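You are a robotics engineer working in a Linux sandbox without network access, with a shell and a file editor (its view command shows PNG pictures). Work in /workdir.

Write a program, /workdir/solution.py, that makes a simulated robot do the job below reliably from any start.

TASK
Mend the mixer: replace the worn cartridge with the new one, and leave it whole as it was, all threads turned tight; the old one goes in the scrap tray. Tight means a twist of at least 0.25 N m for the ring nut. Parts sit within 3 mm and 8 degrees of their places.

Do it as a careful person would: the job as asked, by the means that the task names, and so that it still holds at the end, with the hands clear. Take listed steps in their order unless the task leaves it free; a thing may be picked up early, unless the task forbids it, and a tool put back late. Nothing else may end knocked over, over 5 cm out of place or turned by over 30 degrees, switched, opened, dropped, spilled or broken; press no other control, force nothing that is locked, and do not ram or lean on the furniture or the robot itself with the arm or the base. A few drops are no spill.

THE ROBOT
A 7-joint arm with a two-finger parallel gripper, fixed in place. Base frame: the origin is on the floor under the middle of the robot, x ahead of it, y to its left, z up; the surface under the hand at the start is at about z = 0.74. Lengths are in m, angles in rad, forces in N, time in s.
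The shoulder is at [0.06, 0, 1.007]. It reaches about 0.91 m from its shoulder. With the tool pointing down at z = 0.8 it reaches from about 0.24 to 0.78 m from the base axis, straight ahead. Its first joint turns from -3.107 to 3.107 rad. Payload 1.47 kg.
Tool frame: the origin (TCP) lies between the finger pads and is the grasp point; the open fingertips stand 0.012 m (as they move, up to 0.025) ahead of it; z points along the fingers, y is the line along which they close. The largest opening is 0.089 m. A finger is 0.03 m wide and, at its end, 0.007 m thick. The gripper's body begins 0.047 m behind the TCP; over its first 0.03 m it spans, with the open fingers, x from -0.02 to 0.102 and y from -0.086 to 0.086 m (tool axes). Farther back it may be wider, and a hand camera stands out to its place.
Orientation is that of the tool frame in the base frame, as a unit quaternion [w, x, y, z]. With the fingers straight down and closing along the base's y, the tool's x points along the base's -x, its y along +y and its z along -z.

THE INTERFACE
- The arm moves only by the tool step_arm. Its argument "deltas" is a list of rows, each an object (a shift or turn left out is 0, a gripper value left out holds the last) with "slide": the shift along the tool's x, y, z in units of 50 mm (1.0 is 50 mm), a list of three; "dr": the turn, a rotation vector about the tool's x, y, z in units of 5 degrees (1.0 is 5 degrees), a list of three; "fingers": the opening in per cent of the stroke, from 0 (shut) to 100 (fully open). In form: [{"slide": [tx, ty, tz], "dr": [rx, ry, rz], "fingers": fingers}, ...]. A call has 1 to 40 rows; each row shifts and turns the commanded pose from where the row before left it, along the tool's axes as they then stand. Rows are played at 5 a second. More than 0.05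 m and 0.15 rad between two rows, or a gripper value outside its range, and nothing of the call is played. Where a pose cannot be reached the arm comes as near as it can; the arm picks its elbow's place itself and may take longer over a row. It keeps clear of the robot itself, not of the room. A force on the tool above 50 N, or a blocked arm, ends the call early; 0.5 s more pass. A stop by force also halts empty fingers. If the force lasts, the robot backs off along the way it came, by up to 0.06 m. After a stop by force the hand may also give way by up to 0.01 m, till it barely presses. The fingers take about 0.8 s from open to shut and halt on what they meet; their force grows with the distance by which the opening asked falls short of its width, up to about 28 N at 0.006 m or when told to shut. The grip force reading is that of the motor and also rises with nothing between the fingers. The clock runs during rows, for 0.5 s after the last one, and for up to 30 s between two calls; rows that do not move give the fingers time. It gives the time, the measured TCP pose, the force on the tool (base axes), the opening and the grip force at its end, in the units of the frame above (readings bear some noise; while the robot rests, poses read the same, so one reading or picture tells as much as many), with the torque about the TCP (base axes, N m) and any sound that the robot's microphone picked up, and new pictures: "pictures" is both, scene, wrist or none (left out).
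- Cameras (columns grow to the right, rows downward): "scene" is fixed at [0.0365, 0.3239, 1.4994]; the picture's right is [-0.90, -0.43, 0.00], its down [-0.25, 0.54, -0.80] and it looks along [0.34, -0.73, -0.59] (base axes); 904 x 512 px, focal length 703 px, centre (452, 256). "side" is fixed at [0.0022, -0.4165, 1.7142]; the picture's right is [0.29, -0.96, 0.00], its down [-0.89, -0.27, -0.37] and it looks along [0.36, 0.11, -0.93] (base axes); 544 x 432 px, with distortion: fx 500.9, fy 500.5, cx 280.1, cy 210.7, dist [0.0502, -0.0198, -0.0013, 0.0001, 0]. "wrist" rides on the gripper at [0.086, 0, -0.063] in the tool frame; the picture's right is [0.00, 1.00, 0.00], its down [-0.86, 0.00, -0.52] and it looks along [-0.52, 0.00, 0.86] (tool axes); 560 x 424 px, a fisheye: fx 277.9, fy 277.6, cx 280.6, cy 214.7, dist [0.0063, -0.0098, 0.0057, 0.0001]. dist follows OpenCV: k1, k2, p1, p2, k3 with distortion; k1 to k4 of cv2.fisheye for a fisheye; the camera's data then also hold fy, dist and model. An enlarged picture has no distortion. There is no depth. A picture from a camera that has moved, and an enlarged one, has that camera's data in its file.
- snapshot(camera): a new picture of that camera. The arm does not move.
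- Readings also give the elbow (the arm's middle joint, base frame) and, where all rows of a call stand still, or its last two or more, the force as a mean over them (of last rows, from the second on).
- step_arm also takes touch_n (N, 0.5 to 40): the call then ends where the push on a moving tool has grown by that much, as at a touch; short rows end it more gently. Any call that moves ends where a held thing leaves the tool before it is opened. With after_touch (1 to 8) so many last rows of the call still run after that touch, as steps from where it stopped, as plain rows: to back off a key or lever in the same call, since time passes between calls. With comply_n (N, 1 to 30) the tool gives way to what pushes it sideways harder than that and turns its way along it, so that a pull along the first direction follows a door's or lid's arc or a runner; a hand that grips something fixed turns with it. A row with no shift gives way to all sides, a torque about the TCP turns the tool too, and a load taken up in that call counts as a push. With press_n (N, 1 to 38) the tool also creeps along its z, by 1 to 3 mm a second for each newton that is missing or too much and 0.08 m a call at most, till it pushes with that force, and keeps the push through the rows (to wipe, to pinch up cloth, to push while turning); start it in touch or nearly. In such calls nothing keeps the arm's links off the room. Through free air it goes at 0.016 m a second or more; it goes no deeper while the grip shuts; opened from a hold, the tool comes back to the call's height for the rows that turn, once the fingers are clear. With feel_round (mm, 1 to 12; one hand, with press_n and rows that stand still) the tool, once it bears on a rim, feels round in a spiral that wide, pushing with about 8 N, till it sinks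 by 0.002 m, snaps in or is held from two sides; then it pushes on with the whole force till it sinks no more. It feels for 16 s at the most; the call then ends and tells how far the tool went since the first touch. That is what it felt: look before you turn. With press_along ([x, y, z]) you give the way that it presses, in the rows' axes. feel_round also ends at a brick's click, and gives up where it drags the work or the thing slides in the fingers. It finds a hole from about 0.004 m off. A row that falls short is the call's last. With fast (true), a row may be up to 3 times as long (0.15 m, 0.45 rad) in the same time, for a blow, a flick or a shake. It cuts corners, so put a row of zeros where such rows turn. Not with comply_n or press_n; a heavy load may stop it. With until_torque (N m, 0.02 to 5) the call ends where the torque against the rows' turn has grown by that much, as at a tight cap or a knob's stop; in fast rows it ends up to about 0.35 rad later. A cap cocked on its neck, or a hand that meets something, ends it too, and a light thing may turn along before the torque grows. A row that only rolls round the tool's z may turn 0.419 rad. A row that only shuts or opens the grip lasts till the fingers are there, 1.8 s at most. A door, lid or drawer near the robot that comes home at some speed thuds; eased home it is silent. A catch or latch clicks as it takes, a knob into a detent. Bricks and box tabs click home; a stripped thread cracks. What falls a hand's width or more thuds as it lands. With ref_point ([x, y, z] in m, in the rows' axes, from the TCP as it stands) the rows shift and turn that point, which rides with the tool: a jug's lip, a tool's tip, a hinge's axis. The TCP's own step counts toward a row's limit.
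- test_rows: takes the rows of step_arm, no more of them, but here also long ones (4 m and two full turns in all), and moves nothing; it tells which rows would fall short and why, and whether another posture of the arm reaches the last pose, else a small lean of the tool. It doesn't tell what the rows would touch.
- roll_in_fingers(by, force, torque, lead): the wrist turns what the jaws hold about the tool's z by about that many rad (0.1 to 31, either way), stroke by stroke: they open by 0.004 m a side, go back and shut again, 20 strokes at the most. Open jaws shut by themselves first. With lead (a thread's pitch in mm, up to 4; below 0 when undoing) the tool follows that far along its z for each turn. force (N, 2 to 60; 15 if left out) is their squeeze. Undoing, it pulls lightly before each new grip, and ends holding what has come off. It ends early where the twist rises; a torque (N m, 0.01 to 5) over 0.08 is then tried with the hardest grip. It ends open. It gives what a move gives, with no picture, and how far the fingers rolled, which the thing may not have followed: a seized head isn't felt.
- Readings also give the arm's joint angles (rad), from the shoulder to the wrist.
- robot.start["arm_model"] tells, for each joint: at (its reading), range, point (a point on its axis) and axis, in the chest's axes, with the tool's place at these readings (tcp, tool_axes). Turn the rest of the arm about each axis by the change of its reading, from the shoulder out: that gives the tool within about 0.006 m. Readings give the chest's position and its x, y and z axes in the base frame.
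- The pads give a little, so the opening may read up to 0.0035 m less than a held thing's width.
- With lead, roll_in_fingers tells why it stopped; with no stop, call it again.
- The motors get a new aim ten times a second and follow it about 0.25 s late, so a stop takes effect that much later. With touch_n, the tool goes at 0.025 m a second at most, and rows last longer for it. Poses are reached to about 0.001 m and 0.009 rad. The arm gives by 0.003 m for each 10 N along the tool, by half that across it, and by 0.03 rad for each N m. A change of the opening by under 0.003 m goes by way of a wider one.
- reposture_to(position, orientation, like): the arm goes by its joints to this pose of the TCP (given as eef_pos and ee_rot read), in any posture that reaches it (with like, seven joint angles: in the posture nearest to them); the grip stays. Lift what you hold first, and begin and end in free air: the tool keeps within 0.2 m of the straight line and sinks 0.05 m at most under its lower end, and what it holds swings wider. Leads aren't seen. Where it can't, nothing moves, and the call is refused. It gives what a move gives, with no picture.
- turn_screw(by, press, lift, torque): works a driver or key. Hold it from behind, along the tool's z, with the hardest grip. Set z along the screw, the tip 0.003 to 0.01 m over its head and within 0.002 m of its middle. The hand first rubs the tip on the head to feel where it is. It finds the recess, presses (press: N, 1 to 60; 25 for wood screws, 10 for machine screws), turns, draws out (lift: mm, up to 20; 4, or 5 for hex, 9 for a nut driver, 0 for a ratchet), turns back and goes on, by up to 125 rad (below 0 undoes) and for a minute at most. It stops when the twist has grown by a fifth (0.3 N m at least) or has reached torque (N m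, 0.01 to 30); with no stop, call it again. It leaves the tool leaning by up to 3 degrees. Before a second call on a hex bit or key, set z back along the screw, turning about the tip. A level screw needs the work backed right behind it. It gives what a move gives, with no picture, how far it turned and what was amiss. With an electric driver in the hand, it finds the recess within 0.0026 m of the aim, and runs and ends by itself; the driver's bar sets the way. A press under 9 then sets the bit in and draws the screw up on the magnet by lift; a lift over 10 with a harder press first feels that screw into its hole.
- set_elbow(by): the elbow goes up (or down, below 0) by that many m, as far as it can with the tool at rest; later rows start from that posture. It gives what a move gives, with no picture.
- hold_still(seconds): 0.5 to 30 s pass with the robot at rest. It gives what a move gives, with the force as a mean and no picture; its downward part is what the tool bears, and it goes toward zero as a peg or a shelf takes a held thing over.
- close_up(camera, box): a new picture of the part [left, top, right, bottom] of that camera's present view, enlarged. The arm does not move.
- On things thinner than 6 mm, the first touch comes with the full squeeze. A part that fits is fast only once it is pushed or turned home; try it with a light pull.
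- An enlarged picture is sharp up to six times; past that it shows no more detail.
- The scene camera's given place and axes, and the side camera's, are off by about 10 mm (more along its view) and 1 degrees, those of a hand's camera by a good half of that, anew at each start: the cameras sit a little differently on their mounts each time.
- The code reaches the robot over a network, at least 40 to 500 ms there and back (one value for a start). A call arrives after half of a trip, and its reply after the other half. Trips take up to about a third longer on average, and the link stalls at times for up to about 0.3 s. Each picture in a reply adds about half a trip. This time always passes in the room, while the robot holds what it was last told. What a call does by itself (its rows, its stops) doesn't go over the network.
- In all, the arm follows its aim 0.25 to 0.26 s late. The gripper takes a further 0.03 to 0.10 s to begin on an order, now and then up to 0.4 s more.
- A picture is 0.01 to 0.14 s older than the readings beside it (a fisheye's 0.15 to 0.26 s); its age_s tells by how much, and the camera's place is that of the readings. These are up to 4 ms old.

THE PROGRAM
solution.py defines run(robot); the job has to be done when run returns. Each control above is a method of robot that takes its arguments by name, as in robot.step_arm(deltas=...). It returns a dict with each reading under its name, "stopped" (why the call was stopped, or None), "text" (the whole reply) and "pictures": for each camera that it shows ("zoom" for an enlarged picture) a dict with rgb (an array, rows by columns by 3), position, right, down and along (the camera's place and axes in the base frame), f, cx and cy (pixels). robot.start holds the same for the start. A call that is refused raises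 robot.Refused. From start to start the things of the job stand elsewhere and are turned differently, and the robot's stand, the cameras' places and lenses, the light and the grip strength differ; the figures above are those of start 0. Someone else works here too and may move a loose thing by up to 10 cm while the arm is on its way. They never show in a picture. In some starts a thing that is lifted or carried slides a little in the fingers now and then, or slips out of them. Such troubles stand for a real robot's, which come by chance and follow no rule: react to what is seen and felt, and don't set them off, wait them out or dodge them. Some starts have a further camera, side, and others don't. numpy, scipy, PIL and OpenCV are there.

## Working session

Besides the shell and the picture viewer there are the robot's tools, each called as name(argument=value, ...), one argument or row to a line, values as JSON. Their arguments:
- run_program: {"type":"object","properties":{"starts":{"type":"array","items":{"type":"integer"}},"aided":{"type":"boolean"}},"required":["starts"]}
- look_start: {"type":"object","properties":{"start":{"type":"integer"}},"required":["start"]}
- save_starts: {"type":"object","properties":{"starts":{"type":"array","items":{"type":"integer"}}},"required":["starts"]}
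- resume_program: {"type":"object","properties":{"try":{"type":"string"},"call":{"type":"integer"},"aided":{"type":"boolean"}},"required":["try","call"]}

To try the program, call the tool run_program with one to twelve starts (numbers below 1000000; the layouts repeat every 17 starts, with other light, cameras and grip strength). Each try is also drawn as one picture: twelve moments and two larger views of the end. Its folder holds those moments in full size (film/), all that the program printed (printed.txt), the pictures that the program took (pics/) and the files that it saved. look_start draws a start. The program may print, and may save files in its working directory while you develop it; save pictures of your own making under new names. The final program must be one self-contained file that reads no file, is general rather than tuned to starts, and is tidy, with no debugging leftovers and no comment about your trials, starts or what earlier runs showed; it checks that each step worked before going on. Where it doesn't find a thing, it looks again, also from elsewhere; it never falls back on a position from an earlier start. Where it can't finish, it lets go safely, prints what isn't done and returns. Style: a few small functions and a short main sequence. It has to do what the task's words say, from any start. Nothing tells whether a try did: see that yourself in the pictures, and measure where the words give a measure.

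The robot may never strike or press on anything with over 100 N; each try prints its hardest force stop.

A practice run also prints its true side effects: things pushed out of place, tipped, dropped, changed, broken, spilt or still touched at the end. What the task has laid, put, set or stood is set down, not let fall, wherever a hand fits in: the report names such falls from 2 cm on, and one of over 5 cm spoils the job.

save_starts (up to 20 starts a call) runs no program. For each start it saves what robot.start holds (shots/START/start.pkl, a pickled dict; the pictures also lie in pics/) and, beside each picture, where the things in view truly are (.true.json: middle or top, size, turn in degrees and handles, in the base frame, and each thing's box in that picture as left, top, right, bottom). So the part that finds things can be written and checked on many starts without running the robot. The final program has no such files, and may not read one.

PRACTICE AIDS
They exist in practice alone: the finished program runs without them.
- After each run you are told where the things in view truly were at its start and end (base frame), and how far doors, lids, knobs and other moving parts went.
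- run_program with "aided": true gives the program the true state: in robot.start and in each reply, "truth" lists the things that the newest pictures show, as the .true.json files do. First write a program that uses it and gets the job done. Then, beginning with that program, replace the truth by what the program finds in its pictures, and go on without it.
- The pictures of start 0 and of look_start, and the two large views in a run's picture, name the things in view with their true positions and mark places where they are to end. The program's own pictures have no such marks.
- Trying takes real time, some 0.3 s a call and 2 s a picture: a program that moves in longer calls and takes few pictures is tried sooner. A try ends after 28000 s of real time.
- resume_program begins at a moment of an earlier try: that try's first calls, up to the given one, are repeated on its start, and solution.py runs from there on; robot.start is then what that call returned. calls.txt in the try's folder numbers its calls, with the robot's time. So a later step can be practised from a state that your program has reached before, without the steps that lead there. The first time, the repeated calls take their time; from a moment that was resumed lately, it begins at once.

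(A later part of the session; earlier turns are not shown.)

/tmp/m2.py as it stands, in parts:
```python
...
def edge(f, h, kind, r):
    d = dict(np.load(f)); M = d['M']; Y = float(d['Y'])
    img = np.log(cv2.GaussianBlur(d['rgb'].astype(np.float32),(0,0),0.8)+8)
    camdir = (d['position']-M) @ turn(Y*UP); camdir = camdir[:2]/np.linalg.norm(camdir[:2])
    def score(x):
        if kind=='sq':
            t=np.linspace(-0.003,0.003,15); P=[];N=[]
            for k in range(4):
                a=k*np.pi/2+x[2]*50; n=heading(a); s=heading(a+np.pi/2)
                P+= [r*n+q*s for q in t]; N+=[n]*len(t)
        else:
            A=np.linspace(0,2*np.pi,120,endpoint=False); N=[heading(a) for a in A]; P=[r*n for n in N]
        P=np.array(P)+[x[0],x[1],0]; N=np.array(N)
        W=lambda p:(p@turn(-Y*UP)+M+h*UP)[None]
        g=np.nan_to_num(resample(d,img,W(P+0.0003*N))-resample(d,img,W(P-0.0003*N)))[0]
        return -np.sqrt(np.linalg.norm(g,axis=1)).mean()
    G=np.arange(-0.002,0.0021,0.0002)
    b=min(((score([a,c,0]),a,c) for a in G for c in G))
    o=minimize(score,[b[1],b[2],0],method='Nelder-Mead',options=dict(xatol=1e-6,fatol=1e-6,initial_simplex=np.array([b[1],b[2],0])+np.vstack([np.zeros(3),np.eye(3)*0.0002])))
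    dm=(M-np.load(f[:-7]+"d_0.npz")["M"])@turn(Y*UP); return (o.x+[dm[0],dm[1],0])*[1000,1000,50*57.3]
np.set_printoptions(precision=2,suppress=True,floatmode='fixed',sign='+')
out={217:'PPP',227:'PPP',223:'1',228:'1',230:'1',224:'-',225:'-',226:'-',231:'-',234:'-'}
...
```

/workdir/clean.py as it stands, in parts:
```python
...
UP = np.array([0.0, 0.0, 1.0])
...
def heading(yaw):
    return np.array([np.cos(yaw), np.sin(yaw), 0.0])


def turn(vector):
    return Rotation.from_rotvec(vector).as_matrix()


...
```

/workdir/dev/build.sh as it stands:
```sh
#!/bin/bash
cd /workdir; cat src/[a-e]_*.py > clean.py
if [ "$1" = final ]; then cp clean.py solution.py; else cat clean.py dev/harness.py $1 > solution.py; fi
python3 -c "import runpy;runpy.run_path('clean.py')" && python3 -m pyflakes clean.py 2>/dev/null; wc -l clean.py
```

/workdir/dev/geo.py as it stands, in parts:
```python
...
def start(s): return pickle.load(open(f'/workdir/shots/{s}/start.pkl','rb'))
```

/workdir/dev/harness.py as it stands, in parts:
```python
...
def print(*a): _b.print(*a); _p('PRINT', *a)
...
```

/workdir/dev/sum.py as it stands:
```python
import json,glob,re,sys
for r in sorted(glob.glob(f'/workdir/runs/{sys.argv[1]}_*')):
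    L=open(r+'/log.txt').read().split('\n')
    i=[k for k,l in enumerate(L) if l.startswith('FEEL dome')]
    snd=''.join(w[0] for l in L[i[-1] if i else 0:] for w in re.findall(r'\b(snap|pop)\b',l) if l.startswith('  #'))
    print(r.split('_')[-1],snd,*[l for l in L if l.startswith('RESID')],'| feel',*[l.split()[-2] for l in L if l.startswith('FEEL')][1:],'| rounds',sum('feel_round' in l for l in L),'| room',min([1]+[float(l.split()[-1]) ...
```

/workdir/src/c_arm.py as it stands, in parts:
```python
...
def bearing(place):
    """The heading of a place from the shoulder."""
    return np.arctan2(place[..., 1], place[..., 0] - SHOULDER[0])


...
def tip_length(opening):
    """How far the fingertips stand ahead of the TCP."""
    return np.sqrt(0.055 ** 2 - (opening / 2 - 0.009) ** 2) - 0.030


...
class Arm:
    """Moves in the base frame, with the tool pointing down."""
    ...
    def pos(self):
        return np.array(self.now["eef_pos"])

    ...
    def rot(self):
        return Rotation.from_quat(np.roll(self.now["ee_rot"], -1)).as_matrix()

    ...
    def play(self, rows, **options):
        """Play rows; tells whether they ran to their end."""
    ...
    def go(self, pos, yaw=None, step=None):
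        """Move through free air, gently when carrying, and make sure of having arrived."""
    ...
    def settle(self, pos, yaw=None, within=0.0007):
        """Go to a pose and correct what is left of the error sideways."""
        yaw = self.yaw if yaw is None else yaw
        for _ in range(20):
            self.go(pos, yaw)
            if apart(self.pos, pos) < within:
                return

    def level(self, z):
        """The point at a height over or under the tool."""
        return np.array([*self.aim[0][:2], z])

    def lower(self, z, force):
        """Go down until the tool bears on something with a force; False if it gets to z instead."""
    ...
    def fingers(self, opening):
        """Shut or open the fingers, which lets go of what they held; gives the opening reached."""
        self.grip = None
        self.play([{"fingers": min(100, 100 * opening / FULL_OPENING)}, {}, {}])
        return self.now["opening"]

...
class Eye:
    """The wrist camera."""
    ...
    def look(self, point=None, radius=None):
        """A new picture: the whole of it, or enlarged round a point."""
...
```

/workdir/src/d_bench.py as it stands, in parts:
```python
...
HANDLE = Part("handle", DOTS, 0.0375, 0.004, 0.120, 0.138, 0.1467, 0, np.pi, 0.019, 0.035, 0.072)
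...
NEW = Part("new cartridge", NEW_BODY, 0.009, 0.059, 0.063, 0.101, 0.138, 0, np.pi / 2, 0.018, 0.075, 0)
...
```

```bash
cd /workdir && cat dev/x_centre.py; grep -n "centre_cartridge" runs/024_start227/log.txt | cut -c1-200; grep -n "screw_on" runs/024_start227/log.txt | cut -c1-170 | head -40; grep EYE runs/024_start227/log.txt; sed -n 1,5p runs/024_start227/calls.txt | cut -c1-400
```

```text
def _run(robot):
    arm = Arm(robot); M = np.array([0.4350, -0.2650, 0.74]); Y = -np.pi / 2
    p = M + (NEW.seat + NEW.hold + 0.002 + tip_length(NEW.width)) * UP
    arm.go(p)
    for rep in range(3):
        for yaw in (Y, Y + np.pi / 2):
            arm.fingers(0.027)
            arm.settle(p, yaw)
            arm.fingers(0); out = [(arm.pos - M)[:2] * 1000]
            for _ in range(12):
                arm.go(p, yaw); out.append((arm.pos - M)[:2] * 1000)
            arm.fingers(0.027); out.append((arm.pos - M)[:2] * 1000)
            print('yaw %.0f' % np.degrees(yaw), ' '.join('%.1f,%.1f' % tuple(o) for o in out))
352:  #310 step screw_on>centre_cartridge t566 [0.4347, -0.4148, 0.924] y-174.0 F [0.3, -0.5, 0.0] T -0.01 o 0.0656 j -0.552 2.051  
353:  #311 step screw_on>centre_cartridge t568 [0.4358, -0.4151, 0.8871] y-173.9 F [0.2, -0.1, -0.3] T 0.02 o 0.0656 j -0.539 2.032  
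354:  #312 step screw_on>centre_cartridge t569 [0.4355, -0.4149, 0.8873] y-173.9 F [-0.9, 0.5, -0.1] T 0.02 o 0.027 j -0.539 2.032  
355:  #313 step screw_on>centre_cartridge t572 [0.4355, -0.4144, 0.889] y-89.7 F [0.0, 0.4, 0.1] T -0.04 o 0.0266 j -0.319 0.635  
356:  #314 step screw_on>centre_cartridge t574 [0.4357, -0.4143, 0.8889] y-89.7 F [-0.5, -0.4, 0.3] T 0.02 o 0.0092 j -0.319 0.635  
357:  #315 step screw_on>centre_cartridge t574 [0.4348, -0.4141, 0.8889] y-89.7 F [0.2, 0.3, -0.3] T -0.04 o 0.0092 j -0.319 0.634  
358:  #316 step screw_on>centre_cartridge t575 [0.4348, -0.4141, 0.8889] y-89.7 F [0.8, 0.3, 0.2] T 0.02 o 0.0092 j -0.319 0.634  
359:  #317 step screw_on>centre_cartridge t576 [0.4351, -0.4144, 0.889] y-89.6 F [0.2, 2.4, 0.3] T -0.03 o 0.0092 j -0.319 0.634  
360:  #318 step screw_on>centre_cartridge t577 [0.4354, -0.4157, 0.8891] y-90.1 F [0.2, -0.1, -0.6] T -0.01 o 0.027 j -0.321 0.641  
361:  #319 step screw_on>centre_cartridge t580 [0.4355, -0.4143, 0.8887] y0.3 F [0.1, -0.6, 0.2] T 0.0 o 0.027 j -0.099 -0.867  
362:  #320 step screw_on>centre_cartridge t582 [0.4353, -0.4143, 0.8886] y0.2 F [0.3, 0.4, 0.0] T 0.01 o 0.0089 j -0.099 -0.866  
363:  #321 step screw_on>centre_cartridge t583 [0.4353, -0.4143, 0.8886] y0.2 F [0.3, 0.1, -0.1] T 0.02 o 0.0089 j -0.099 -0.866  
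364:  #322 step screw_on>centre_cartridge t584 [0.4351, -0.4147, 0.8884] y0.2 F [0.4, 1.2, -0.3] T -0.02 o 0.0089 j -0.099 -0.871  
365:  #323 step screw_on>centre_cartridge t584 [0.4353, -0.4152, 0.8883] y0.2 F [0.1, 1.7, 0.9] T -0.01 o 0.0089 j -0.099 -0.871  
366:  #324 step screw_on>centre_cartridge t585 [0.4352, -0.415, 0.8883] y0.2 F [-0.3, 1.0, -0.2] T -0.01 o 0.0089 j -0.099 -0.869  
367:  #325 step screw_on>centre_cartridge t587 [0.4352, -0.415, 0.8883] y0.2 F [0.7, 0.7, -0.3] T -0.03 o 0.027 j -0.099 -0.869  
328:  #286 step screw_on t520 [0.4363, -0.4163, 0.9004] y-89.9 F [-0.1, 0.1, 0.9] T 0.04 o 0.066 j -0.117 0.71  
329:  #287 step screw_on t522 [0.4352, -0.4168, 0.8999] y78.2 F [0.1, 0.0, 0.0] T 0.0 o 0.066 j 0.3 -2.112  
330:  #288 step screw_on t523 [0.4346, -0.4145, 0.859] y78.1 F [0.8, -0.6, 0.0] T 0.0 o 0.066 j 0.288 -2.1  
331:  #289 step screw_on t524 [0.4343, -0.4141, 0.8586] y78.1 F [0.2, 0.1, 1.2] T -0.02 o 0.066 j 0.288 -2.1  
332:  #290 step screw_on t524 [0.4352, -0.4148, 0.8582] y78.1 F [0.3, -0.2, 1.2] T 0.0 o 0.066 j 0.288 -2.098  
333:  #291 step screw_on t526 [0.4351, -0.4149, 0.8584] y78.2 F [-0.5, 0.3, 0.7] T -0.03 o 0.0482 j 0.288 -2.101  
334:  #292 step screw_on press_n until_torque t531 [0.4352, -0.4149, 0.8574] y-173.8 F [-1.4, 1.7, 4.5] T -0.01 o 0.0482 j -0.475 2.03  
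335:  #293 step screw_on t532 [0.4351, -0.4149, 0.8556] y-173.8 F [-0.1, 0.3, -0.9] T -0.01 o 0.0656 j -0.473 2.028  
336:  #294 step screw_on t536 [0.4352, -0.4154, 0.8545] y78.6 F [-0.2, 0.7, 0.3] T 0.05 o 0.0656 j 0.246 -2.122  
337:  #295 step screw_on t536 [0.4353, -0.4152, 0.8569] y78.6 F [-0.1, -0.1, 0.0] T 0.0 o 0.0656 j 0.244 -2.121  
338:  #296 step screw_on t538 [0.435, -0.4151, 0.8567] y78.4 F [-2.7, 1.1, 0.5] T 0.03 o 0.0487 j 0.244 -2.119  
339:  #297 step screw_on press_n until_torque t543 [0.4352, -0.4149, 0.8559] y-174.0 F [-2.2, 1.3, 2.5] T 0.06 o 0.0487 j -0.515 2.012  
340:  #298 step screw_on t545 [0.4352, -0.4149, 0.8559] y-174.0 F [-0.2, 0.2, 0.0] T -0.05 o 0.0744 j -0.517 2.012  
341:  #299 step screw_on t546 [0.4357, -0.4152, 0.9222] y-174.0 F [-0.1, 0.2, -0.3] T 0.01 o 0.0744 j -0.552 2.051  
342:  #300 step screw_on t548 [0.4365, -0.4157, 0.9229] y-137.8 F [0.0, 0.1, 0.6] T -0.02 o 0.0744 j -0.459 1.447  
343:  #301 step screw_on t549 [0.4352, -0.4152, 0.9245] y-137.9 F [-0.3, -0.3, -0.1] T 0.03 o 0.0744 j -0.463 1.449  
344:  #302 step screw_on t550 [0.4352, -0.4152, 0.9242] y-137.9 F [0.8, -0.5, 0.1] T 0.01 o 0.0744 j -0.461 1.449  
345:  #303 step screw_on t551 [0.4352, -0.4152, 0.9242] y-137.9 F [-0.3, 0.2, -0.1] T 0.0 o 0.0744 j -0.461 1.45  
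346:PIC {"tag": "screw_on", "n": 304, "truth": {"new cartridge": {"name": "new cartridge", "centre": [0.435, -0.415, 0.84], "size": [0.035, 0.035, 0.075], "yaw": -90.0, "
347:  #305 step screw_on t556 [0.4351, -0.4147, 0.9242] y42.5 F [0.1, -0.3, 0.7] T -0.01 o 0.0744 j -0.056 -1.588  
348:  #306 step screw_on t557 [0.4351, -0.4145, 0.9234] y42.2 F [-0.5, 0.8, 0.0] T -0.02 o 0.0744 j -0.056 -1.585  
349:  #307 step screw_on t558 [0.4351, -0.4144, 0.9235] y42.2 F [-0.8, 0.0, -0.2] T 0.0 o 0.0744 j -0.056 -1.585  
350:PIC {"tag": "screw_on", "n": 308, "truth": {"new cartridge": {"name": "new cartridge", "centre": [0.435, -0.415, 0.84], "size": [0.035, 0.035, 0.075], "yaw": -90.0, "
351:  #309 step screw_on t565 [0.4345, -0.4152, 0.9243] y-174.0 F [-1.1, 0.8, -0.1] T -0.02 o 0.0748 j -0.552 2.047  
352:  #310 step screw_on>centre_cartridge t566 [0.4347, -0.4148, 0.924] y-174.0 F [0.3, -0.5, 0.0] T -0.01 o 0.0656 j -0.552 2.051  
353:  #311 step screw_on>centre_cartridge t568 [0.4358, -0.4151, 0.8871] y-173.9 F [0.2, -0.1, -0.3] T 0.02 o 0.0656 j -0.539 2.032  
354:  #312 step screw_on>centre_cartridge t569 [0.4355, -0.4149, 0.8873] y-173.9 F [-0.9, 0.5, -0.1] T 0.02 o 0.027 j -0.539 2.032  
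355:  #313 step screw_on>centre_cartridge t572 [0.4355, -0.4144, 0.889] y-89.7 F [0.0, 0.4, 0.1] T -0.04 o 0.0266 j -0.319 0.635  
356:  #314 step screw_on>centre_cartridge t574 [0.4357, -0.4143, 0.8889] y-89.7 F [-0.5, -0.4, 0.3] T 0.02 o 0.0092 j -0.319 0.635  
357:  #315 step screw_on>centre_cartridge t574 [0.4348, -0.4141, 0.8889] y-89.7 F [0.2, 0.3, -0.3] T -0.04 o 0.0092 j -0.319 0.634  
358:  #316 step screw_on>centre_cartridge t575 [0.4348, -0.4141, 0.8889] y-89.7 F [0.8, 0.3, 0.2] T 0.02 o 0.0092 j -0.319 0.634  
359:  #317 step screw_on>centre_cartridge t576 [0.4351, -0.4144, 0.889] y-89.6 F [0.2, 2.4, 0.3] T -0.03 o 0.0092 j -0.319 0.634  
360:  #318 step screw_on>centre_cartridge t577 [0.4354, -0.4157, 0.8891] y-90.1 F [0.2, -0.1, -0.6] T -0.01 o 0.027 j -0.321 0.641  
361:  #319 step screw_on>centre_cartridge t580 [0.4355, -0.4143, 0.8887] y0.3 F [0.1, -0.6, 0.2] T 0.0 o 0.027 j -0.099 -0.867  
362:  #320 step screw_on>centre_cartridge t582 [0.4353, -0.4143, 0.8886] y0.2 F [0.3, 0.4, 0.0] T 0.01 o 0.0089 j -0.099 -0.866  
363:  #321 step screw_on>centre_cartridge t583 [0.4353, -0.4143, 0.8886] y0.2 F [0.3, 0.1, -0.1] T 0.02 o 0.0089 j -0.099 -0.866  
364:  #322 step screw_on>centre_cartridge t584 [0.4351, -0.4147, 0.8884] y0.2 F [0.4, 1.2, -0.3] T -0.02 o 0.0089 j -0.099 -0.871  
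365:  #323 step screw_on>centre_cartridge t584 [0.4353, -0.4152, 0.8883] y0.2 F [0.1, 1.7, 0.9] T -0.01 o 0.0089 j -0.099 -0.871  
366:  #324 step screw_on>centre_cartridge t585 [0.4352, -0.415, 0.8883] y0.2 F [-0.3, 1.0, -0.2] T -0.01 o 0.0089 j -0.099 -0.869  
367:  #325 step screw_on>centre_cartridge t587 [0.4352, -0.415, 0.8883] y0.2 F [0.7, 0.7, -0.3] T -0.03 o 0.027 j -0.099 -0.869  
EYE [[-0.004282796321217781, -0.003410849845567104, -0.001344488482098029, 0.009433036454337265, 0.0007802632099941251, 0.000506029417733539], [171.88090369814918, 171.29447787415748, 161.2420218331473], [0.4350396231549295, -0.414517588415406, 0.7396410002206458], -1.5696535359481187]
1 4.5 s step_arm
2 5.3 s step_arm
3 5.4 s snapshot
4 6.3 s step_arm
5 6.5 s close_up
```

```bash
cd /workdir && cat > dev/x_centre.py <<'E'

import glob as _g
def _shots2(arm, eye, M, Y, tag):
    arm.fingers(0.06); arm.go(M + 0.185 * UP, step=0.015)
    for roll in (1.57, -1.57):
        arm.settle(M + 0.185 * UP, bearing(M) - roll); arm.play([{}] * 2)
        c = eye.look(M + 0.12 * UP, 0.03).camera
        np.savez('meas_%s_%d.npz' % (tag, roll > 0), M=M, Y=Y, **{k: c[k] for k in ('rgb', 'position', 'right', 'down', 'along', 'f', 'cx', 'cy')})
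def _line_up(arm, M, z, yaw, shift, lever):
    p = np.array([*M[:2], z]); across = heading(yaw + np.pi / 2); p = p + shift * across
    arm.settle(p, yaw); rng = np.random.default_rng(0); corr = 0
    for i in range(40):
        foot = arm.pos + arm.rot[:, 2] * lever
        miss = (foot - p) @ across
        if abs(miss) < 0.0001: break
        arm.go(p - ((foot - arm.pos) @ across) * across, yaw)
    return i, miss
def _run(robot):
    if 'wrist' not in robot.start.get('pictures', {}):
        robot.start['pictures'] = robot.snapshot(camera='wrist')['pictures']
    arm = Arm(robot); eye = Eye(arm)
    eye.error = np.array([-0.004282796321217781, -0.003410849845567104, -0.001344488482098029, 0.009433036454337265, 0.0007802632099941251, 0.000506029417733539]); eye.white = np.array([171.9, 171.3, 161.2])
    M = np.array([0.435, -0.415, 0.7396]); Y = -np.pi / 2
    print(robot.start['ee_rot'], robot.start['eef_pos'])
    z = M[2] + NEW.seat + NEW.hold + 0.002 + tip_length(NEW.width)
    for k, (dv, du) in enumerate([(0, 0), (1, 1), (0, 0), (-1, -1), (0, 0), (1, -1), (0, 0), (-1, 1), (0, 0)]):
        arm.go(np.array([*M[:2], z]), Y); arm.fingers(0.022)
        for yaw, shift in ((Y, dv * 0.001), (Y + np.pi / 2, -du * 0.001)):
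            n, miss = _line_up(arm, M, z, yaw, shift, z - M[2] - NEW.seat)
            loc = lambda v: np.round((v @ turn(Y * UP))[:2] * 1000, 2)
            a = loc(arm.pos - M), loc(arm.rot[:, 2]); arm.fingers(0); b = loc(arm.pos - M), loc(arm.rot[:, 2]); F = arm.now['force']
            arm.fingers(0.022); c = loc(arm.pos - M), loc(arm.rot[:, 2])
            print(k, (dv, du), n, '%.2f' % (miss * 1000), *a, '|', *b, F, '|', *c)
        _shots2(arm, eye, M, Y, 'x%d' % k)
E
dev/build.sh dev/x_centre.py
```

```text
957 clean.py
```

resume_program(
  try="024_start227",
  call=309,
  aided=true,
)

```text
start 227: the program ran to its end; ended at 1002 s after 343 calls; force stops 0; side effects: none; picture: runs/025_start227/film.png
truly, at the start (base frame, m): new cartridge middle [0.26, -0.354, 0.777], turned 38.0 degrees; dome cover middle [0.435, -0.415, 0.843], turned -90.0 degrees; mixer handle middle [0.435, -0.451, 0.878], turned -90.0 degrees; scrap top [0.316, -0.571, 0.744], turned -20.0 degrees; carrier handle middle [0.265, -0.177, 0.828], turned -90.0 degrees
truly, at the end (base frame, m): new cartridge middle [0.436, -0.415, 0.841], turned -90.0 degrees; ring nut middle [0.435, -0.415, 0.84], turned 137.0 degrees; dome cover middle [0.33, -0.326, 0.754], turned 29.0 degrees; mixer handle middle [0.42, -0.284, 0.758], turned -90.0 degrees; worn cartridge middle [0.316, -0.574, 0.781], turned 0.0 degrees; scrap top [0.316, -0.572, 0.744], turned -20.0 degrees; tap leaflet middle [0.641, -0.432, 0.873], turned -105.0 degrees; scrap tray middle [0.316, -0.572, 0.754], turned -20.0 degrees; carrier handle middle [0.265, -0.177, 0.828], turned -90.0 degrees; yellow hood middle [0.435, -0.155, 0.763], turned -90.0 degrees; pink hood middle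 [0.355, -0.155, 0.763], turned -90.0 degrees; green hood middle [0.52, -0.155, 0.763], turned -90.0 degrees; vent insert middle [0.265, -0.107, 0.749], turned -90.0 degrees; green collar middle [0.36, -0.04, 0.749], turned -90.0 degrees; vent insert middle [0.265, -0.041, 0.749], turned -90.0 degrees
[0.001, -0.052, 0.999, 0.003] [0.4348, -0.415, 0.9243]
0 (0, 0) 15 -0.10 [-0.4 -0.1] [0. 0.] | [-0.2 -0.2] [0. 0.] [0.6, -0.2, 0.0] | [-0.2 -0.2] [0. 0.]
0 (0, 0) 15 0.10 [-0.1  0.1] [0. 0.] | [-0.2  0.2] [0. 0.] [0.4, 0.1, -0.8] | [-0.2  0.2] [0. 0.]
1 (1, 1) 10 -0.02 [0.  1.1] [ 1.41 -1.42] | [0.  1.3] [ 1.41 -1.42] [-0.5, 0.0, -0.1] | [0.  1.3] [ 1.41 -1.42]
1 (1, 1) 1 0.10 [0.9 0.4] [0. 2.] | [0.7 0.4] [-2.  2.] [0.2, 1.2, 0.5] | [0.9 0.2] [-2.  2.]
2 (0, 0) 0 0.08 [0.  0.2] [-1.42 -1.41] | [0.1 0.1] [4.24 1.41] [0.0, 0.4, 0.8] | [0.1 0.1] [4.24 1.41]
2 (0, 0) 15 0.04 [0.3 0.6] [-4.  2.] | [0.3 0.6] [-4.01  1.99] [-0.2, -0.4, 0.3] | [0.3 0.6] [-4.01  1.99]
3 (-1, -1) 15 -0.10 [-0.8 -1.1] [0. 0.] | [-1.  -0.7] [0.01 2.83] [2.6, 1.3, 0.2] | [-0.4 -1.5] [0.01 2.83]
3 (-1, -1) 8 -0.07 [-1.1 -0.3] [ 2. -2.] | [-1.2 -0.4] [ 2. -2.] [-0.4, -1.0, 0.2] | [-1.3 -0.5] [ 2. -2.]
4 (0, 0) 3 0.08 [0.  0.2] [-1.41 -1.41] | [-0.1  0.2] [-1.41 -1.41] [0.5, 0.4, 0.0] | [ 0.2 -0. ] [-1.41 -1.42]
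4 (0, 0) 4 -0.07 [-0.1  0.4] [ 1.99 -6.  ] | [-0.2  0.4] [ 1.99 -6.  ] [0.6, 0.2, -0.7] | [-0.2  0.4] [ 1.99 -6.  ]
5 (1, -1) 0 -0.08 [-0.4  0.8] [1.41 1.41] | [-0.4  0.8] [1.41 1.41] [-0.4, 0.3, -0.7] | [-0.4  0.8] [1.41 1.41]
5 (1, -1) 8 0.00 [-1.   0.3] [0. 0.] | [-0.9  0.2] [0. 0.] [-0.2, 0.3, 0.4] | [-0.9  0.2] [0. 0.]
6 (0, 0) 33 -0.10 [-1.  -0.1] [-2.83  0.  ] | [-1.1 -0.1] [4.24 1.41] [0.0, -0.5, 1.1] | [-1.1 -0.1] [4.24 1.41]
6 (0, 0) 1 0.09 [-0.6  0. ] [5.98 4.02] | [-0.7 -0.1] [3.99 2.02] [0.1, 0.8, -0.2] | [-0.7  0. ] [3.99 2.02]
7 (-1, 1) 11 -0.06 [-0.7 -1.3] [-2.83  2.83] | [-0.6 -1.3] [-1.42  4.24] [2.5, -0.6, -0.3] | [-0.4 -1.8] [ 0.   -2.83]
7 (-1, 1) 7 0.10 [ 0.9 -0.3] [0. 0.] | [ 0.8 -0.7] [0. 0.] [-0.7, 0.8, -0.5] | [ 0.8 -0.7] [0. 0.]
8 (0, 0) 10 -0.10 [ 0.9 -0.1] [5.66 0.01] | [0.5 0.1] [-2.83  0.  ] [-0.1, -0.6, 0.7] | [0.4 0.2] [-2.83  0.  ]
8 (0, 0) 0 -0.01 [-0.5 -0.4] [ 6.   -0.01] | [-0.2 -0.2] [-0. -2.] [0.1, 0.8, -0.8] | [-0.3 -0.2] [-0. -2.]
```

```bash
cd /workdir && cat > /tmp/m3.py <<'E'
import sys,glob
exec(open('/tmp/m2.py').read().split("np.set_printoptions")[0].replace('f[:-7]+"d_0.npz"','REF'))
np.set_printoptions(precision=2,suppress=True,floatmode='fixed',sign='+')
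run,base=sys.argv[1:3]
REF=f'runs/{base}/meas_d_0.npz'
o=np.mean([edge(f'runs/{base}/meas_o_{k}.npz',0.138,'sq',0.0043) for k in (0,1)],0)
for f in sorted(glob.glob(f'runs/{run}/meas_*_0.npz')):
    r=[edge(f[:-5]+f'{k}.npz',0.138,'sq',0.0043) for k in (0,1)]
    print(f[-10:-6], np.mean(r,0)-o, r[0]-r[1])
E
python3 /tmp/m3.py 025_start227 024_start227
```

```text
s_x0 [+0.22 +0.14 +0.00] [+1.22 -1.37 -0.39]
s_x1 [+0.26 +0.18 +0.09] [+0.99 -0.54 -0.39]
s_x2 [+0.28 -0.32 +0.58] [+1.04 -0.91 -0.44]
s_x3 [-0.47 -0.28 -0.10] [+1.45 -0.87 -0.47]
s_x4 [-0.41 -0.55 -0.08] [+1.45 -1.10 +0.37]
s_x5 [-0.68 +0.09 -0.17] [+1.12 -0.74 -0.15]
s_x6 [-0.68 +0.07 -0.07] [+1.49 -0.93 -0.10]
s_x7 [+0.05 +0.35 +0.11] [+1.80 -0.90 -0.10]
s_x8 [+0.31 +0.64 +0.07] [+1.47 -0.68 +0.23]
```

```bash
cd /workdir && cat > dev/x_push.py <<'E'

def _run(robot):
    arm = Arm(robot); M = np.array([0.435, -0.415, 0.7396]); Y = -np.pi / 2
    top = M + (HANDLE.top + tip_length(0)) * UP
    for force, rows in ((10, 40), (10, 160), (25, 10), (25, 160), (36, 160)):
        arm.settle(top + 0.02 * UP); arm.lower(top[2] - 0.01, 10); s = arm.snapped
        arm.play([{}] * rows, press_n=force); F = arm.now['force']; z = arm.pos[2]
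        arm.go(arm.level(top[2] + 0.02), step=0.002); arm.play([{}] * 10)
        print(force, rows, s, F, z, '->', arm.snapped)
        if arm.snapped: break
E
dev/build.sh dev/x_push.py; grep -n "tighten" runs/024_start227/log.txt | cut -c1-150 | head -40;  grep -n "press_n until" runs/024_start227/log.txt | cut -c1-230
```

```text
957 clean.py
406:  #364 step screw_on>tighten t660 [0.4356, -0.4147, 0.9243] y-12.9 F [-0.9, 0.5, -0.1] T -0.01 o 0.0658 j -0.237 -0.67  
407:  #365 step screw_on>tighten t660 [0.4357, -0.4146, 0.9242] y-7.8 F [0.2, -0.2, 1.2] T 0.04 o 0.0658 j -0.225 -0.756  
408:  #366 step screw_on>tighten t662 [0.4345, -0.4153, 0.8553] y-7.9 F [-0.1, 0.6, -0.3] T -0.03 o 0.0658 j -0.216 -0.775  
409:  #367 step screw_on>tighten t662 [0.4347, -0.4139, 0.8555] y-7.9 F [0.4, -0.1, 0.1] T 0.03 o 0.0658 j -0.215 -0.773  
410:  #368 step screw_on>tighten t663 [0.4361, -0.4145, 0.8542] y-7.9 F [0.0, -0.6, -0.1] T -0.02 o 0.0658 j -0.215 -0.773  
411:  #369 step screw_on>tighten t664 [0.4349, -0.415, 0.8546] y-7.3 F [0.1, 0.2, 0.1] T 0.0 o 0.0658 j -0.213 -0.784  
412:  #370 step screw_on>tighten t666 [0.4349, -0.4149, 0.8546] y-7.5 F [1.2, -1.0, 0.4] T -0.17 o 0.0478 j -0.215 -0.782  
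413:  #371 step screw_on>tighten t666 [0.4351, -0.4149, 0.8546] y-10.0 F [-1.5, 0.8, 0.1] T 0.14 o 0.0478 j -0.222 -0.74  
414:  #372 step screw_on>tighten t667 [0.4352, -0.4149, 0.8547] y-12.6 F [-0.7, 0.0, 0.2] T 0.16 o 0.0477 j -0.229 -0.696  
415:  #373 step screw_on>tighten t668 [0.4356, -0.4151, 0.8546] y-15.3 F [1.0, -0.9, 0.2] T 0.49 o 0.0477 j -0.236 -0.653  
416:  #374 step screw_on>tighten t669 [0.4357, -0.4151, 0.8546] y-17.7 F [-0.8, 0.6, 2.5] T 0.69 o 0.0477 j -0.243 -0.613  
417:  #375 step screw_on>tighten t670 [0.4356, -0.4151, 0.8545] y-20.9 F [-0.5, 0.7, 1.3] T 0.59 o 0.0477 j -0.251 -0.56  
418:  #376 step screw_on>tighten t670 [0.4357, -0.4151, 0.8544] y-23.8 F [-0.5, -1.2, 0.6] T 0.54 o 0.048 j -0.26 -0.513  
419:  #377 step screw_on>tighten t671 [0.4357, -0.4152, 0.8544] y-26.8 F [-0.6, 0.3, -0.1] T 0.45 o 0.0483 j -0.269 -0.463  
420:  #378 step screw_on>tighten t672 [0.4357, -0.4152, 0.8544] y-29.7 F [-0.8, 0.4, -0.2] T 0.39 o 0.0483 j -0.278 -0.415  
421:  #379 step screw_on>tighten t673 [0.4357, -0.4153, 0.8543] y-32.6 F [0.6, -0.8, 0.5] T 0.29 o 0.0483 j -0.286 -0.367  
422:  #380 step screw_on>tighten t674 [0.4357, -0.4153, 0.8543] y-35.6 F [-0.8, 0.1, -0.3] T 0.26 o 0.0478 j -0.295 -0.318  
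423:  #381 step screw_on>tighten t675 [0.4356, -0.4153, 0.8544] y-38.8 F [0.3, -0.5, -0.7] T 0.13 o 0.0478 j -0.304 -0.265  
424:  #382 step screw_on>tighten t676 [0.4357, -0.4154, 0.8544] y-41.1 F [0.0, -1.9, 0.3] T 0.41 o 0.0478 j -0.311 -0.227  
425:  #383 step screw_on>tighten t676 [0.436, -0.4155, 0.8544] y-43.9 F [0.3, -2.8, 0.2] T 0.54 o 0.0478 j -0.318 -0.18  
426:  #384 step screw_on>tighten t677 [0.4355, -0.4151, 0.8544] y-46.4 F [-0.2, -2.7, -0.4] T 0.51 o 0.0478 j -0.325 -0.141  
427:  #385 step screw_on>tighten t678 [0.4355, -0.4148, 0.8544] y-49.5 F [-2.2, -0.7, 0.6] T 0.49 o 0.0483 j -0.335 -0.089  
428:  #386 step screw_on>tighten t679 [0.4355, -0.4148, 0.8543] y-52.6 F [-0.2, -1.1, 0.1] T 0.4 o 0.0483 j -0.344 -0.04  
429:  #387 step screw_on>tighten t680 [0.4354, -0.4147, 0.8543] y-55.7 F [-0.7, -1.9, 0.6] T 0.32 o 0.0483 j -0.353 0.012  
430:  #388 step screw_on>tighten t680 [0.4355, -0.4148, 0.8543] y-58.6 F [-0.8, 0.1, -0.1] T 0.24 o 0.0482 j -0.361 0.059  
431:  #389 step screw_on>tighten t681 [0.4354, -0.4148, 0.8543] y-61.8 F [0.3, -0.6, -0.1] T 0.14 o 0.0478 j -0.37 0.11  
432:  #390 step screw_on>tighten t682 [0.4354, -0.4147, 0.8544] y-64.0 F [-1.2, -0.8, 0.6] T 0.41 o 0.0478 j -0.377 0.148  
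433:  #391 step screw_on>tighten t683 [0.4356, -0.4153, 0.8544] y-66.7 F [-1.8, -2.0, -1.0] T 0.56 o 0.0478 j -0.384 0.19  
434:  #392 step screw_on>tighten t684 [0.4355, -0.4158, 0.8544] y-69.5 F [-2.5, -1.1, 0.3] T 0.56 o 0.0478 j -0.391 0.234  
435:  #393 step screw_on>tighten t684 [0.4354, -0.4156, 0.8544] y-72.8 F [-2.5, -1.9, -0.1] T 0.45 o 0.0486 j -0.403 0.291  
436:  #394 step screw_on>tighten t685 [0.4353, -0.4151, 0.8545] y-75.5 F [-1.1, -1.6, -0.6] T 0.33 o 0.0486 j -0.412 0.337  
437:  #395 step screw_on>tighten t686 [0.4352, -0.4148, 0.8545] y-78.2 F [-1.3, -0.5, 0.1] T 0.25 o 0.0486 j -0.419 0.38  
438:  #396 step screw_on>tighten t687 [0.4353, -0.4152, 0.8545] y-81.6 F [-2.5, -0.3, -0.7] T 0.25 o 0.0479 j -0.428 0.433  
439:  #397 step screw_on>tighten t688 [0.4352, -0.4154, 0.8545] y-84.7 F [-1.3, 0.2, 0.8] T 0.14 o 0.0477 j -0.436 0.483  
440:  #398 step screw_on>tighten t688 [0.4352, -0.4152, 0.8545] y-87.0 F [-0.5, -0.5, 0.5] T 0.45 o 0.0477 j -0.443 0.52  
334:  #292 step screw_on press_n until_torque t531 [0.4352, -0.4149, 0.8574] y-173.8 F [-1.4, 1.7, 4.5] T -0.01 o 0.0482 j -0.475 2.03  
339:  #297 step screw_on press_n until_torque t543 [0.4352, -0.4149, 0.8559] y-174.0 F [-2.2, 1.3, 2.5] T 0.06 o 0.0487 j -0.515 2.012  
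384:  #342 step screw_on press_n until_torque t617 [0.4345, -0.4149, 0.8545] y-174.3 F [-2.7, 1.1, 3.8] T 0.03 o 0.0475 j -0.689 1.943  
389:  #347 step screw_on press_n until_torque t629 [0.4351, -0.4149, 0.8524] y-173.7 F [1.6, -2.8, 1.2] T 0.06 o 0.0475 j -0.693 1.927  
394:  #352 step screw_on press_n until_torque t639 [0.4339, -0.4146, 0.8519] y-13.1 F [1.7, 0.6, -0.5] T -0.16 o 0.0475 j -0.213 -0.688  stopped in row 10: the torque grew by the amount asked; the commanded 
```

resume_program(
  try="024_start227",
  call=523,
  aided=true,
)

```text
start 227: the program ran to its end; ended at 976 s after 17 calls; force stops 0; side effects: none; picture: runs/026_start227/film.png
truly, at the start (base frame, m): new cartridge middle [0.26, -0.354, 0.777], turned 38.0 degrees; dome cover middle [0.435, -0.415, 0.843], turned -90.0 degrees; mixer handle middle [0.435, -0.451, 0.878], turned -90.0 degrees; scrap top [0.316, -0.571, 0.744], turned -20.0 degrees; carrier handle middle [0.265, -0.177, 0.828], turned -90.0 degrees
truly, at the end (base frame, m): dome cover middle [0.435, -0.415, 0.843], turned 119.0 degrees; mixer handle middle [0.435, -0.451, 0.878], turned -90.0 degrees; worn cartridge middle [0.316, -0.574, 0.781], turned 0.0 degrees; scrap top [0.316, -0.572, 0.744], turned -20.0 degrees; tap leaflet middle [0.641, -0.432, 0.873], turned -105.0 degrees; scrap tray middle [0.316, -0.572, 0.754], turned -20.0 degrees; carrier handle middle [0.265, -0.177, 0.828], turned -90.0 degrees; yellow hood middle [0.435, -0.155, 0.763], turned -90.0 degrees; pink hood middle [0.355, -0.155, 0.763], turned -90.0 degrees; green hood middle [0.52, -0.155, 0.763], turned -90.0 degrees; vent insert middle [0.265, -0.107, 0.749], turned -90.0 degrees; green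 collar middle [0.36, -0.04, 0.749], turned -90.0 degrees; vent insert middle [0.265, -0.041, 0.749], turned -90.0 degrees
10 40 True [-3.0, 3.7, 11.3] 0.9106 -> False
10 160 True [-3.7, 3.9, 11.7] 0.9109 -> True
```

```bash
cd /workdir && for n in 019 023 024; do python3 dev/sum.py $n | cut -c1-70; done | grep spsps; for d in runs/019_* runs/023_* runs/024_start217; do l=$(grep -n "Setback the handle has not snapped" $d/log.txt | head -1 | cut -d: -f1); [ -n "$l" ] && echo $d $(sed -n "$((l-2))p" $d/log.txt | cut -c1-90) $(grep EYE $d/log.txt | tail -1| awk -F'[][]' '{print $7,$8}'); done
```

```text
start200 spspspsps | feel -0.0 -0.0 0.6 0.2 0.2 0.2 0.1 -0.0 0.1 -0.1 
start204 spspspspspspspspspspspspspspspspspspspspspspspspsp | feel -0.
start214 spspspspspspspspspsps | feel None -0.3 0.2 0.2 0.1 0.1 0.2 -0
start217 spspspspspspspspspspspspspspspspspspspspspspspspspspsps RESID
start218 spsps RESID [ 0.38 -0.79] axis [0.05 0.23] | feel -0.2 -0.0 0
start219 spspspspspspspspspspspspspspspspspspspspspspspspspspspspspsps
start217 spspspsp | feel -0.2 -0.2 0.3 0.0 0.1 0.1 -0.1 0.0 -0.2 -0.2 
start227 spspspsp | feel 0.0 0.4 0.4 0.6 0.4 0.5 0.2 -0.1 0.0 0.2 | ro
runs/024_start217 #502 step feel_top>feel_top t871 [0.2658, 0.5845, 0.9503] y0.2 F [-0.8, -0.5, 0.1] T 0.0 0.2651042866348912, 0.5852407373882812, 0.7399403188813598 , 0.0013798900863665408
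```

```bash
cd /workdir && for d in runs/019_start204 runs/023_start217 runs/023_start219 runs/019_start214; do echo $d; grep -n "snap\|pop\|PRINT" $d/log.txt | sed -n 3,14p | cut -c1-150; done
cat > dev/x_push.py <<'E'

def _run(robot):
    arm = Arm(robot); M = np.round((arm.pos - 0.005) / 0.01) * 0.01 + 0.005; M[2] = 0.7398
    top = M + (HANDLE.top + tip_length(0)) * UP
    for force, rows in ((10, 160), (10, 320), (25, 160), (25, 320), (5, 640)):
        arm.settle(top + 0.02 * UP); arm.lower(top[2] - 0.01, 10); s = arm.snapped
        arm.play([{}] * rows, press_n=force); F = arm.now['force']; z = arm.pos[2]
        arm.go(arm.level(top[2] + 0.02), step=0.002); arm.play([{}] * 10)
        print(force, rows, s, F, z, '->', arm.snapped)
        if arm.snapped: break
E
dev/build.sh dev/x_push.py
```

```text
runs/019_start204
259:PRINT Setback: the ring nut is not between the fingers as it should be
385:  #335 step insert touch_n t587 [0.4352, -0.2638, 0.8534] y-90.6 F [4.2, 0.1, -1.7] T 0.0 o 0.0546 j 0.161 0.991 snap stopped in row 19: the force
421:  #367 step insert touch_n t645 [0.4353, -0.265, 0.8873] y-90.7 F [-0.4, 0.9, -0.8] T -0.01 o 0.0376 j 0.047 0.976 snap stopped in row 20: the for
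423:  #369 step insert>let_go t649 [0.4353, -0.2647, 0.8872] y-90.7 F [-1.0, -0.4, -1.0] T 0.02 o 0.0551 j 0.045 0.976 pop 
429:  #375 step feel_top>feel_top press_n t661 [0.4357, -0.2633, 0.9106] y-90.6 F [-3.1, 1.4, 9.6] T 0.01 o 0.0001 j 0.035 0.974 snap 
430:  #376 step feel_top>feel_top t662 [0.4356, -0.264, 0.9453] y-90.6 F [-0.4, -0.2, 0.5] T 0.02 o 0.0001 j 0.03 0.972 pop 
432:PRINT Setback: the handle has not snapped on
442:  #386 step feel_top>feel_top press_n t678 [0.4343, -0.2645, 0.9104] y-91.1 F [-2.3, 1.9, 5.7] T 0.01 o 0.0 j 0.021 0.979 snap 
443:  #387 step feel_top>feel_top t680 [0.4349, -0.2655, 0.9471] y-91.1 F [0.1, 0.0, -1.1] T -0.01 o 0.0 j 0.016 0.977 pop 
451:  #394 step pick_from_mixer>feel_top>feel_top press_n t692 [0.4347, -0.2642, 0.9106] y-90.6 F [-2.1, 1.5, 5.4] T 0.02 o 0.0 j 0.009 0.97 snap 
452:  #395 step pick_from_mixer>feel_top>feel_top t693 [0.4347, -0.2648, 0.949] y-90.6 F [0.3, -0.2, -0.1] T 0.0 o 0.0 j 0.005 0.97 pop 
458:  #400 step pick_from_mixer>grasp t700 [0.435, -0.2651, 0.8873] y-90.6 F [-2.5, 1.8, 1.5] T -0.01 o 0.0378 j -0.002 0.969 snap 
runs/023_start217
364:  #318 step insert touch_n t556 [0.2637, 0.5849, 0.8528] y0.1 F [-2.5, -2.1, 1.0] T -0.02 o 0.0547 j 0.035 1.248 snap stopped in row 20: the force
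396:  #346 step insert touch_n t604 [0.2651, 0.5848, 0.887] y0.5 F [0.3, -0.3, -0.3] T 0.0 o 0.0375 j 0.051 1.244 snap stopped in row 20: the force on
398:  #348 step insert>let_go t608 [0.2651, 0.5848, 0.887] y0.5 F [-0.3, 0.0, -0.4] T -0.04 o 0.0551 j 0.051 1.244 pop 
403:  #353 step feel_top>feel_top press_n t619 [0.2649, 0.585, 0.9109] y0.5 F [-1.3, -4.8, 9.9] T -0.02 o 0.0 j 0.061 1.243 snap 
404:  #354 step feel_top>feel_top t620 [0.2663, 0.5856, 0.9436] y0.5 F [0.3, -0.2, -0.9] T -0.02 o 0.0 j 0.065 1.241 pop 
410:  #359 step feel_top>feel_top press_n t630 [0.2649, 0.5851, 0.9108] y0.5 F [-2.1, -3.8, 10.0] T 0.0 o 0.0 j 0.066 1.246 snap 
411:  #360 step feel_top>feel_top t631 [0.2649, 0.5844, 0.9438] y0.5 F [-0.6, -0.8, -0.1] T 0.02 o 0.0 j 0.068 1.248 pop 
420:  #368 step feel_top>feel_top press_n t643 [0.2651, 0.5853, 0.9106] y0.5 F [-1.7, -4.3, 9.2] T 0.03 o 0.0 j 0.072 1.248 snap 
421:  #369 step feel_top>feel_top t645 [0.2638, 0.5846, 0.9433] y0.5 F [-0.3, -0.4, 1.1] T 0.03 o 0.0 j 0.077 1.248 pop 
424:PRINT Setback: the handle has not snapped on
432:  #378 step feel_top>feel_top press_n t659 [0.2651, 0.5853, 0.9107] y0.0 F [-1.5, -3.9, 10.2] T 0.02 o 0.0 j 0.077 1.26 snap 
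433:  #379 step feel_top>feel_top t660 [0.2647, 0.5843, 0.9426] y0.0 F [0.2, 0.4, 1.5] T 0.0 o 0.0 j 0.08 1.26 pop 
runs/023_start219
420:  #374 step insert touch_n t625 [0.3658, 0.485, 0.8521] y-0.3 F [1.0, 0.9, -0.9] T 0.0 o 0.0548 j 0.091 1.051 snap stopped in row 20: the force on
453:  #403 step insert touch_n t674 [0.3655, 0.4847, 0.8873] y-0.1 F [-2.8, -0.4, -0.6] T -0.03 o 0.0376 j 0.113 1.044 snap stopped in row 5: the forc
455:  #405 step insert>let_go t678 [0.3654, 0.4847, 0.8871] y-0.2 F [0.4, -0.4, 0.4] T 0.02 o 0.0552 j 0.113 1.044 pop 
461:  #411 step feel_top>feel_top press_n t690 [0.3646, 0.4848, 0.9108] y-0.1 F [-2.6, -3.9, 10.1] T 0.01 o 0.0002 j 0.12 1.045 snap 
462:  #412 step feel_top>feel_top t692 [0.3657, 0.4841, 0.9436] y-0.2 F [-0.9, -0.4, -0.4] T -0.03 o 0.0002 j 0.124 1.038 pop 
468:  #417 step feel_top>feel_top press_n t702 [0.3653, 0.4848, 0.9107] y-0.1 F [-2.0, -2.3, 10.7] T -0.03 o 0.0002 j 0.126 1.045 snap 
469:  #418 step feel_top>feel_top t704 [0.3657, 0.4845, 0.9433] y-0.2 F [0.1, -0.1, 0.2] T -0.01 o 0.0002 j 0.129 1.044 pop 
475:  #423 step feel_top>feel_top press_n t713 [0.3657, 0.4848, 0.9106] y-0.2 F [-2.6, -3.6, 8.9] T -0.04 o 0.0002 j 0.131 1.047 snap 
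476:  #424 step feel_top>feel_top t715 [0.3658, 0.4847, 0.9439] y-0.2 F [-0.7, 0.3, -0.1] T -0.03 o 0.0002 j 0.134 1.045 pop 
478:PRINT Setback: the handle has not snapped on
489:  #435 step feel_top>feel_top press_n t732 [0.3661, 0.4852, 0.9104] y-0.2 F [-2.4, -2.6, 9.3] T -0.05 o 0.0 j 0.136 1.049 snap 
490:  #436 step feel_top>feel_top t733 [0.3652, 0.4843, 0.9433] y-0.1 F [0.2, 0.2, -0.4] T 0.01 o 0.0 j 0.14 1.047 pop 
runs/019_start214
152:  #114 step pick_from_mixer>lift t176 [0.4145, 0.4847, 0.9006] y0.2 F [1.7, 0.2, -0.5] T 0.0 o 0.0378 j -0.199 0.867 pop 
180:  #140 step pick_from_mixer>lift t227 [0.4146, 0.485, 0.8647] y0.1 F [-0.2, 0.5, 0.4] T -0.01 o 0.055 j -0.161 0.88 pop 
433:  #375 step insert touch_n t639 [0.4142, 0.4849, 0.8525] y0.5 F [-0.8, -1.9, 0.1] T 0.0 o 0.0549 j 0.171 1.0 snap stopped in row 19: the force on 
468:  #406 step insert touch_n t691 [0.4143, 0.4849, 0.8877] y0.5 F [-0.7, -1.2, -0.3] T 0.0 o 0.0373 j 0.183 0.998 snap stopped in row 20: the force 
470:  #408 step insert>let_go t695 [0.4142, 0.4848, 0.8875] y0.5 F [0.6, 0.2, 0.2] T 0.05 o 0.0557 j 0.183 0.998 pop 
475:  #413 step feel_top>feel_top press_n t707 [0.4139, 0.486, 0.9109] y0.6 F [-2.8, -1.7, 8.6] T -0.01 o 0.0 j 0.19 0.99 snap 
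476:  #414 step feel_top>feel_top t708 [0.415, 0.4844, 0.9435] y0.6 F [0.8, -0.2, 0.1] T 0.02 o 0.0 j 0.19 0.986 pop 
479:PRINT Setback: the handle has not snapped on
486:  #422 step feel_top>feel_top press_n t722 [0.4144, 0.4851, 0.911] y0.1 F [-2.4, -1.8, 6.1] T -0.05 o 0.0 j 0.188 0.998 snap 
487:  #423 step feel_top>feel_top t724 [0.4148, 0.4844, 0.9469] y0.1 F [-0.2, 0.5, -0.5] T 0.02 o 0.0 j 0.192 0.991 pop 
494:  #429 step pick_from_mixer>feel_top>feel_top press_n t735 [0.4143, 0.4853, 0.9107] y0.1 F [-1.9, -2.7, 5.6] T -0.01 o 0.0 j 0.188 0.998 snap 
501:  #435 step pick_from_mixer>lift t745 [0.4147, 0.4851, 0.8993] y0.1 F [0.3, -0.5, -0.7] T -0.04 o 0.0378 j 0.188 1.0 pop 
957 clean.py
```

resume_program(
  try="024_start217",
  call=502,
  aided=true,
)

```text
start 217: the program ran to its end; ended at 918 s after 10 calls; force stops 0; side effects: none; picture: runs/027_start217/film.png
truly, at the start (base frame, m): new cartridge middle [0.458, 0.441, 0.777], turned -26.0 degrees; dome cover middle [0.265, 0.585, 0.843], turned 0.0 degrees; mixer handle middle [0.301, 0.585, 0.878], turned 0.0 degrees; scrap top [0.263, 0.45, 0.744], turned 149.0 degrees
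truly, at the end (base frame, m): new cartridge middle [0.265, 0.585, 0.84], turned 0.0 degrees; dome cover middle [0.265, 0.585, 0.843], turned -1.0 degrees; mixer handle middle [0.301, 0.585, 0.878], turned 0.0 degrees; worn cartridge middle [0.269, 0.45, 0.781], turned 0.0 degrees; scrap top [0.263, 0.45, 0.744], turned 149.0 degrees; scrap tray middle [0.263, 0.45, 0.754], turned 149.0 degrees; carrier handle middle [0.027, 0.415, 0.828], turned 0.0 degrees; yellow hood middle [0.005, 0.585, 0.763], turned 0.0 degrees; tap leaflet middle [0.271, 0.887, 0.873], turned 2.0 degrees; pink hood middle [0.005, 0.505, 0.763], turned 0.0 degrees; green hood middle [0.005, 0.67, 0.763], turned 0.0 degrees; vent insert middle [-0.043, 0.415, 0.749], turned 0.0 degrees; green collar middle [-0.11, 0.51, 0.749], turned 0.0 degrees; vent insert middle [-0.109, 0.415, 0.749], turned 0.0 degrees
10 160 True [-2.3, -3.9, 11.4] 0.9106 -> True
```

resume_program(
  try="019_start204",
  call=376,
  aided=true,
)

```text
start 204: the program ran to its end; ended at 929 s after 55 calls; force stops 0; side effects: none; picture: runs/028_start204/film.png
truly, at the start (base frame, m): new cartridge middle [0.248, -0.276, 0.777], turned 17.0 degrees; dome cover middle [0.435, -0.265, 0.843], turned -90.0 degrees; mixer handle middle [0.435, -0.301, 0.878], turned -90.0 degrees; scrap top [0.407, -0.417, 0.744], turned 114.0 degrees
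truly, at the end (base frame, m): new cartridge middle [0.436, -0.265, 0.84], turned -90.0 degrees; dome cover middle [0.435, -0.265, 0.843], turned -90.0 degrees; mixer handle middle [0.435, -0.301, 0.878], turned -91.0 degrees; worn cartridge middle [0.397, -0.431, 0.781], turned 72.0 degrees; scrap top [0.407, -0.417, 0.744], turned 114.0 degrees; tap leaflet middle [0.643, -0.272, 0.873], turned -88.0 degrees; scrap tray middle [0.407, -0.417, 0.754], turned 114.0 degrees; yellow hood middle [0.435, -0.005, 0.763], turned -90.0 degrees; carrier handle middle [0.265, -0.027, 0.828], turned -90.0 degrees; green hood middle [0.52, -0.005, 0.763], turned -90.0 degrees; pink hood middle [0.355, -0.005, 0.763], turned -90.0 degrees; vent insert middle [0.265, 0.043, 0.749], turned -90.0 degrees; green collar middle [0.36, 0.11, 0.749], turned -90.0 degrees
10 160 True [-2.9, 3.1, 11.2] 0.9107 -> False
10 320 True [-4.7, 2.8, 10.2] 0.9107 -> False
25 160 True [-7.8, 7.9, 25.0] 0.9108 -> False
25 320 True [-6.7, 7.1, 24.9] 0.9106 -> True
```

resume_program(
  try="023_start217",
  call=369,
  aided=true,
)

```text
start 217: the program ran to its end; ended at 1054 s after 73 calls; force stops 0; side effects: none; picture: runs/029_start217/film.png
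truly, at the start (base frame, m): new cartridge middle [0.458, 0.441, 0.777], turned -26.0 degrees; dome cover middle [0.265, 0.585, 0.843], turned 0.0 degrees; mixer handle middle [0.301, 0.585, 0.878], turned 0.0 degrees; scrap top [0.263, 0.45, 0.744], turned 149.0 degrees
truly, at the end (base frame, m): new cartridge middle [0.265, 0.585, 0.84], turned 0.0 degrees; dome cover middle [0.265, 0.585, 0.843], turned 0.0 degrees; mixer handle middle [0.301, 0.585, 0.877], turned 0.0 degrees; worn cartridge middle [0.27, 0.449, 0.781], turned -1.0 degrees; scrap top [0.263, 0.45, 0.744], turned 149.0 degrees; scrap tray middle [0.263, 0.45, 0.754], turned 149.0 degrees; carrier handle middle [0.027, 0.415, 0.828], turned 0.0 degrees; yellow hood middle [0.005, 0.585, 0.763], turned 0.0 degrees; tap leaflet middle [0.271, 0.887, 0.873], turned 2.0 degrees; pink hood middle [0.005, 0.505, 0.763], turned 0.0 degrees; green hood middle [0.005, 0.67, 0.763], turned 0.0 degrees; vent insert middle [-0.043, 0.415, 0.749], turned 0.0 degrees; green collar middle [-0.11, 0.51, 0.749], turned 0.0 degrees; vent insert middle [-0.109, 0.415, 0.749], turned 0.0 degrees
10 160 True [0.1, -2.3, 9.3] 0.9104 -> False
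10 320 True [-1.4, -3.0, 9.5] 0.9106 -> False
25 160 True [-3.6, -10.6, 25.4] 0.9107 -> False
25 320 True [-4.8, -7.8, 24.3] 0.9107 -> False
5 640 True [0.1, -2.1, 4.6] 0.9109 -> False
```

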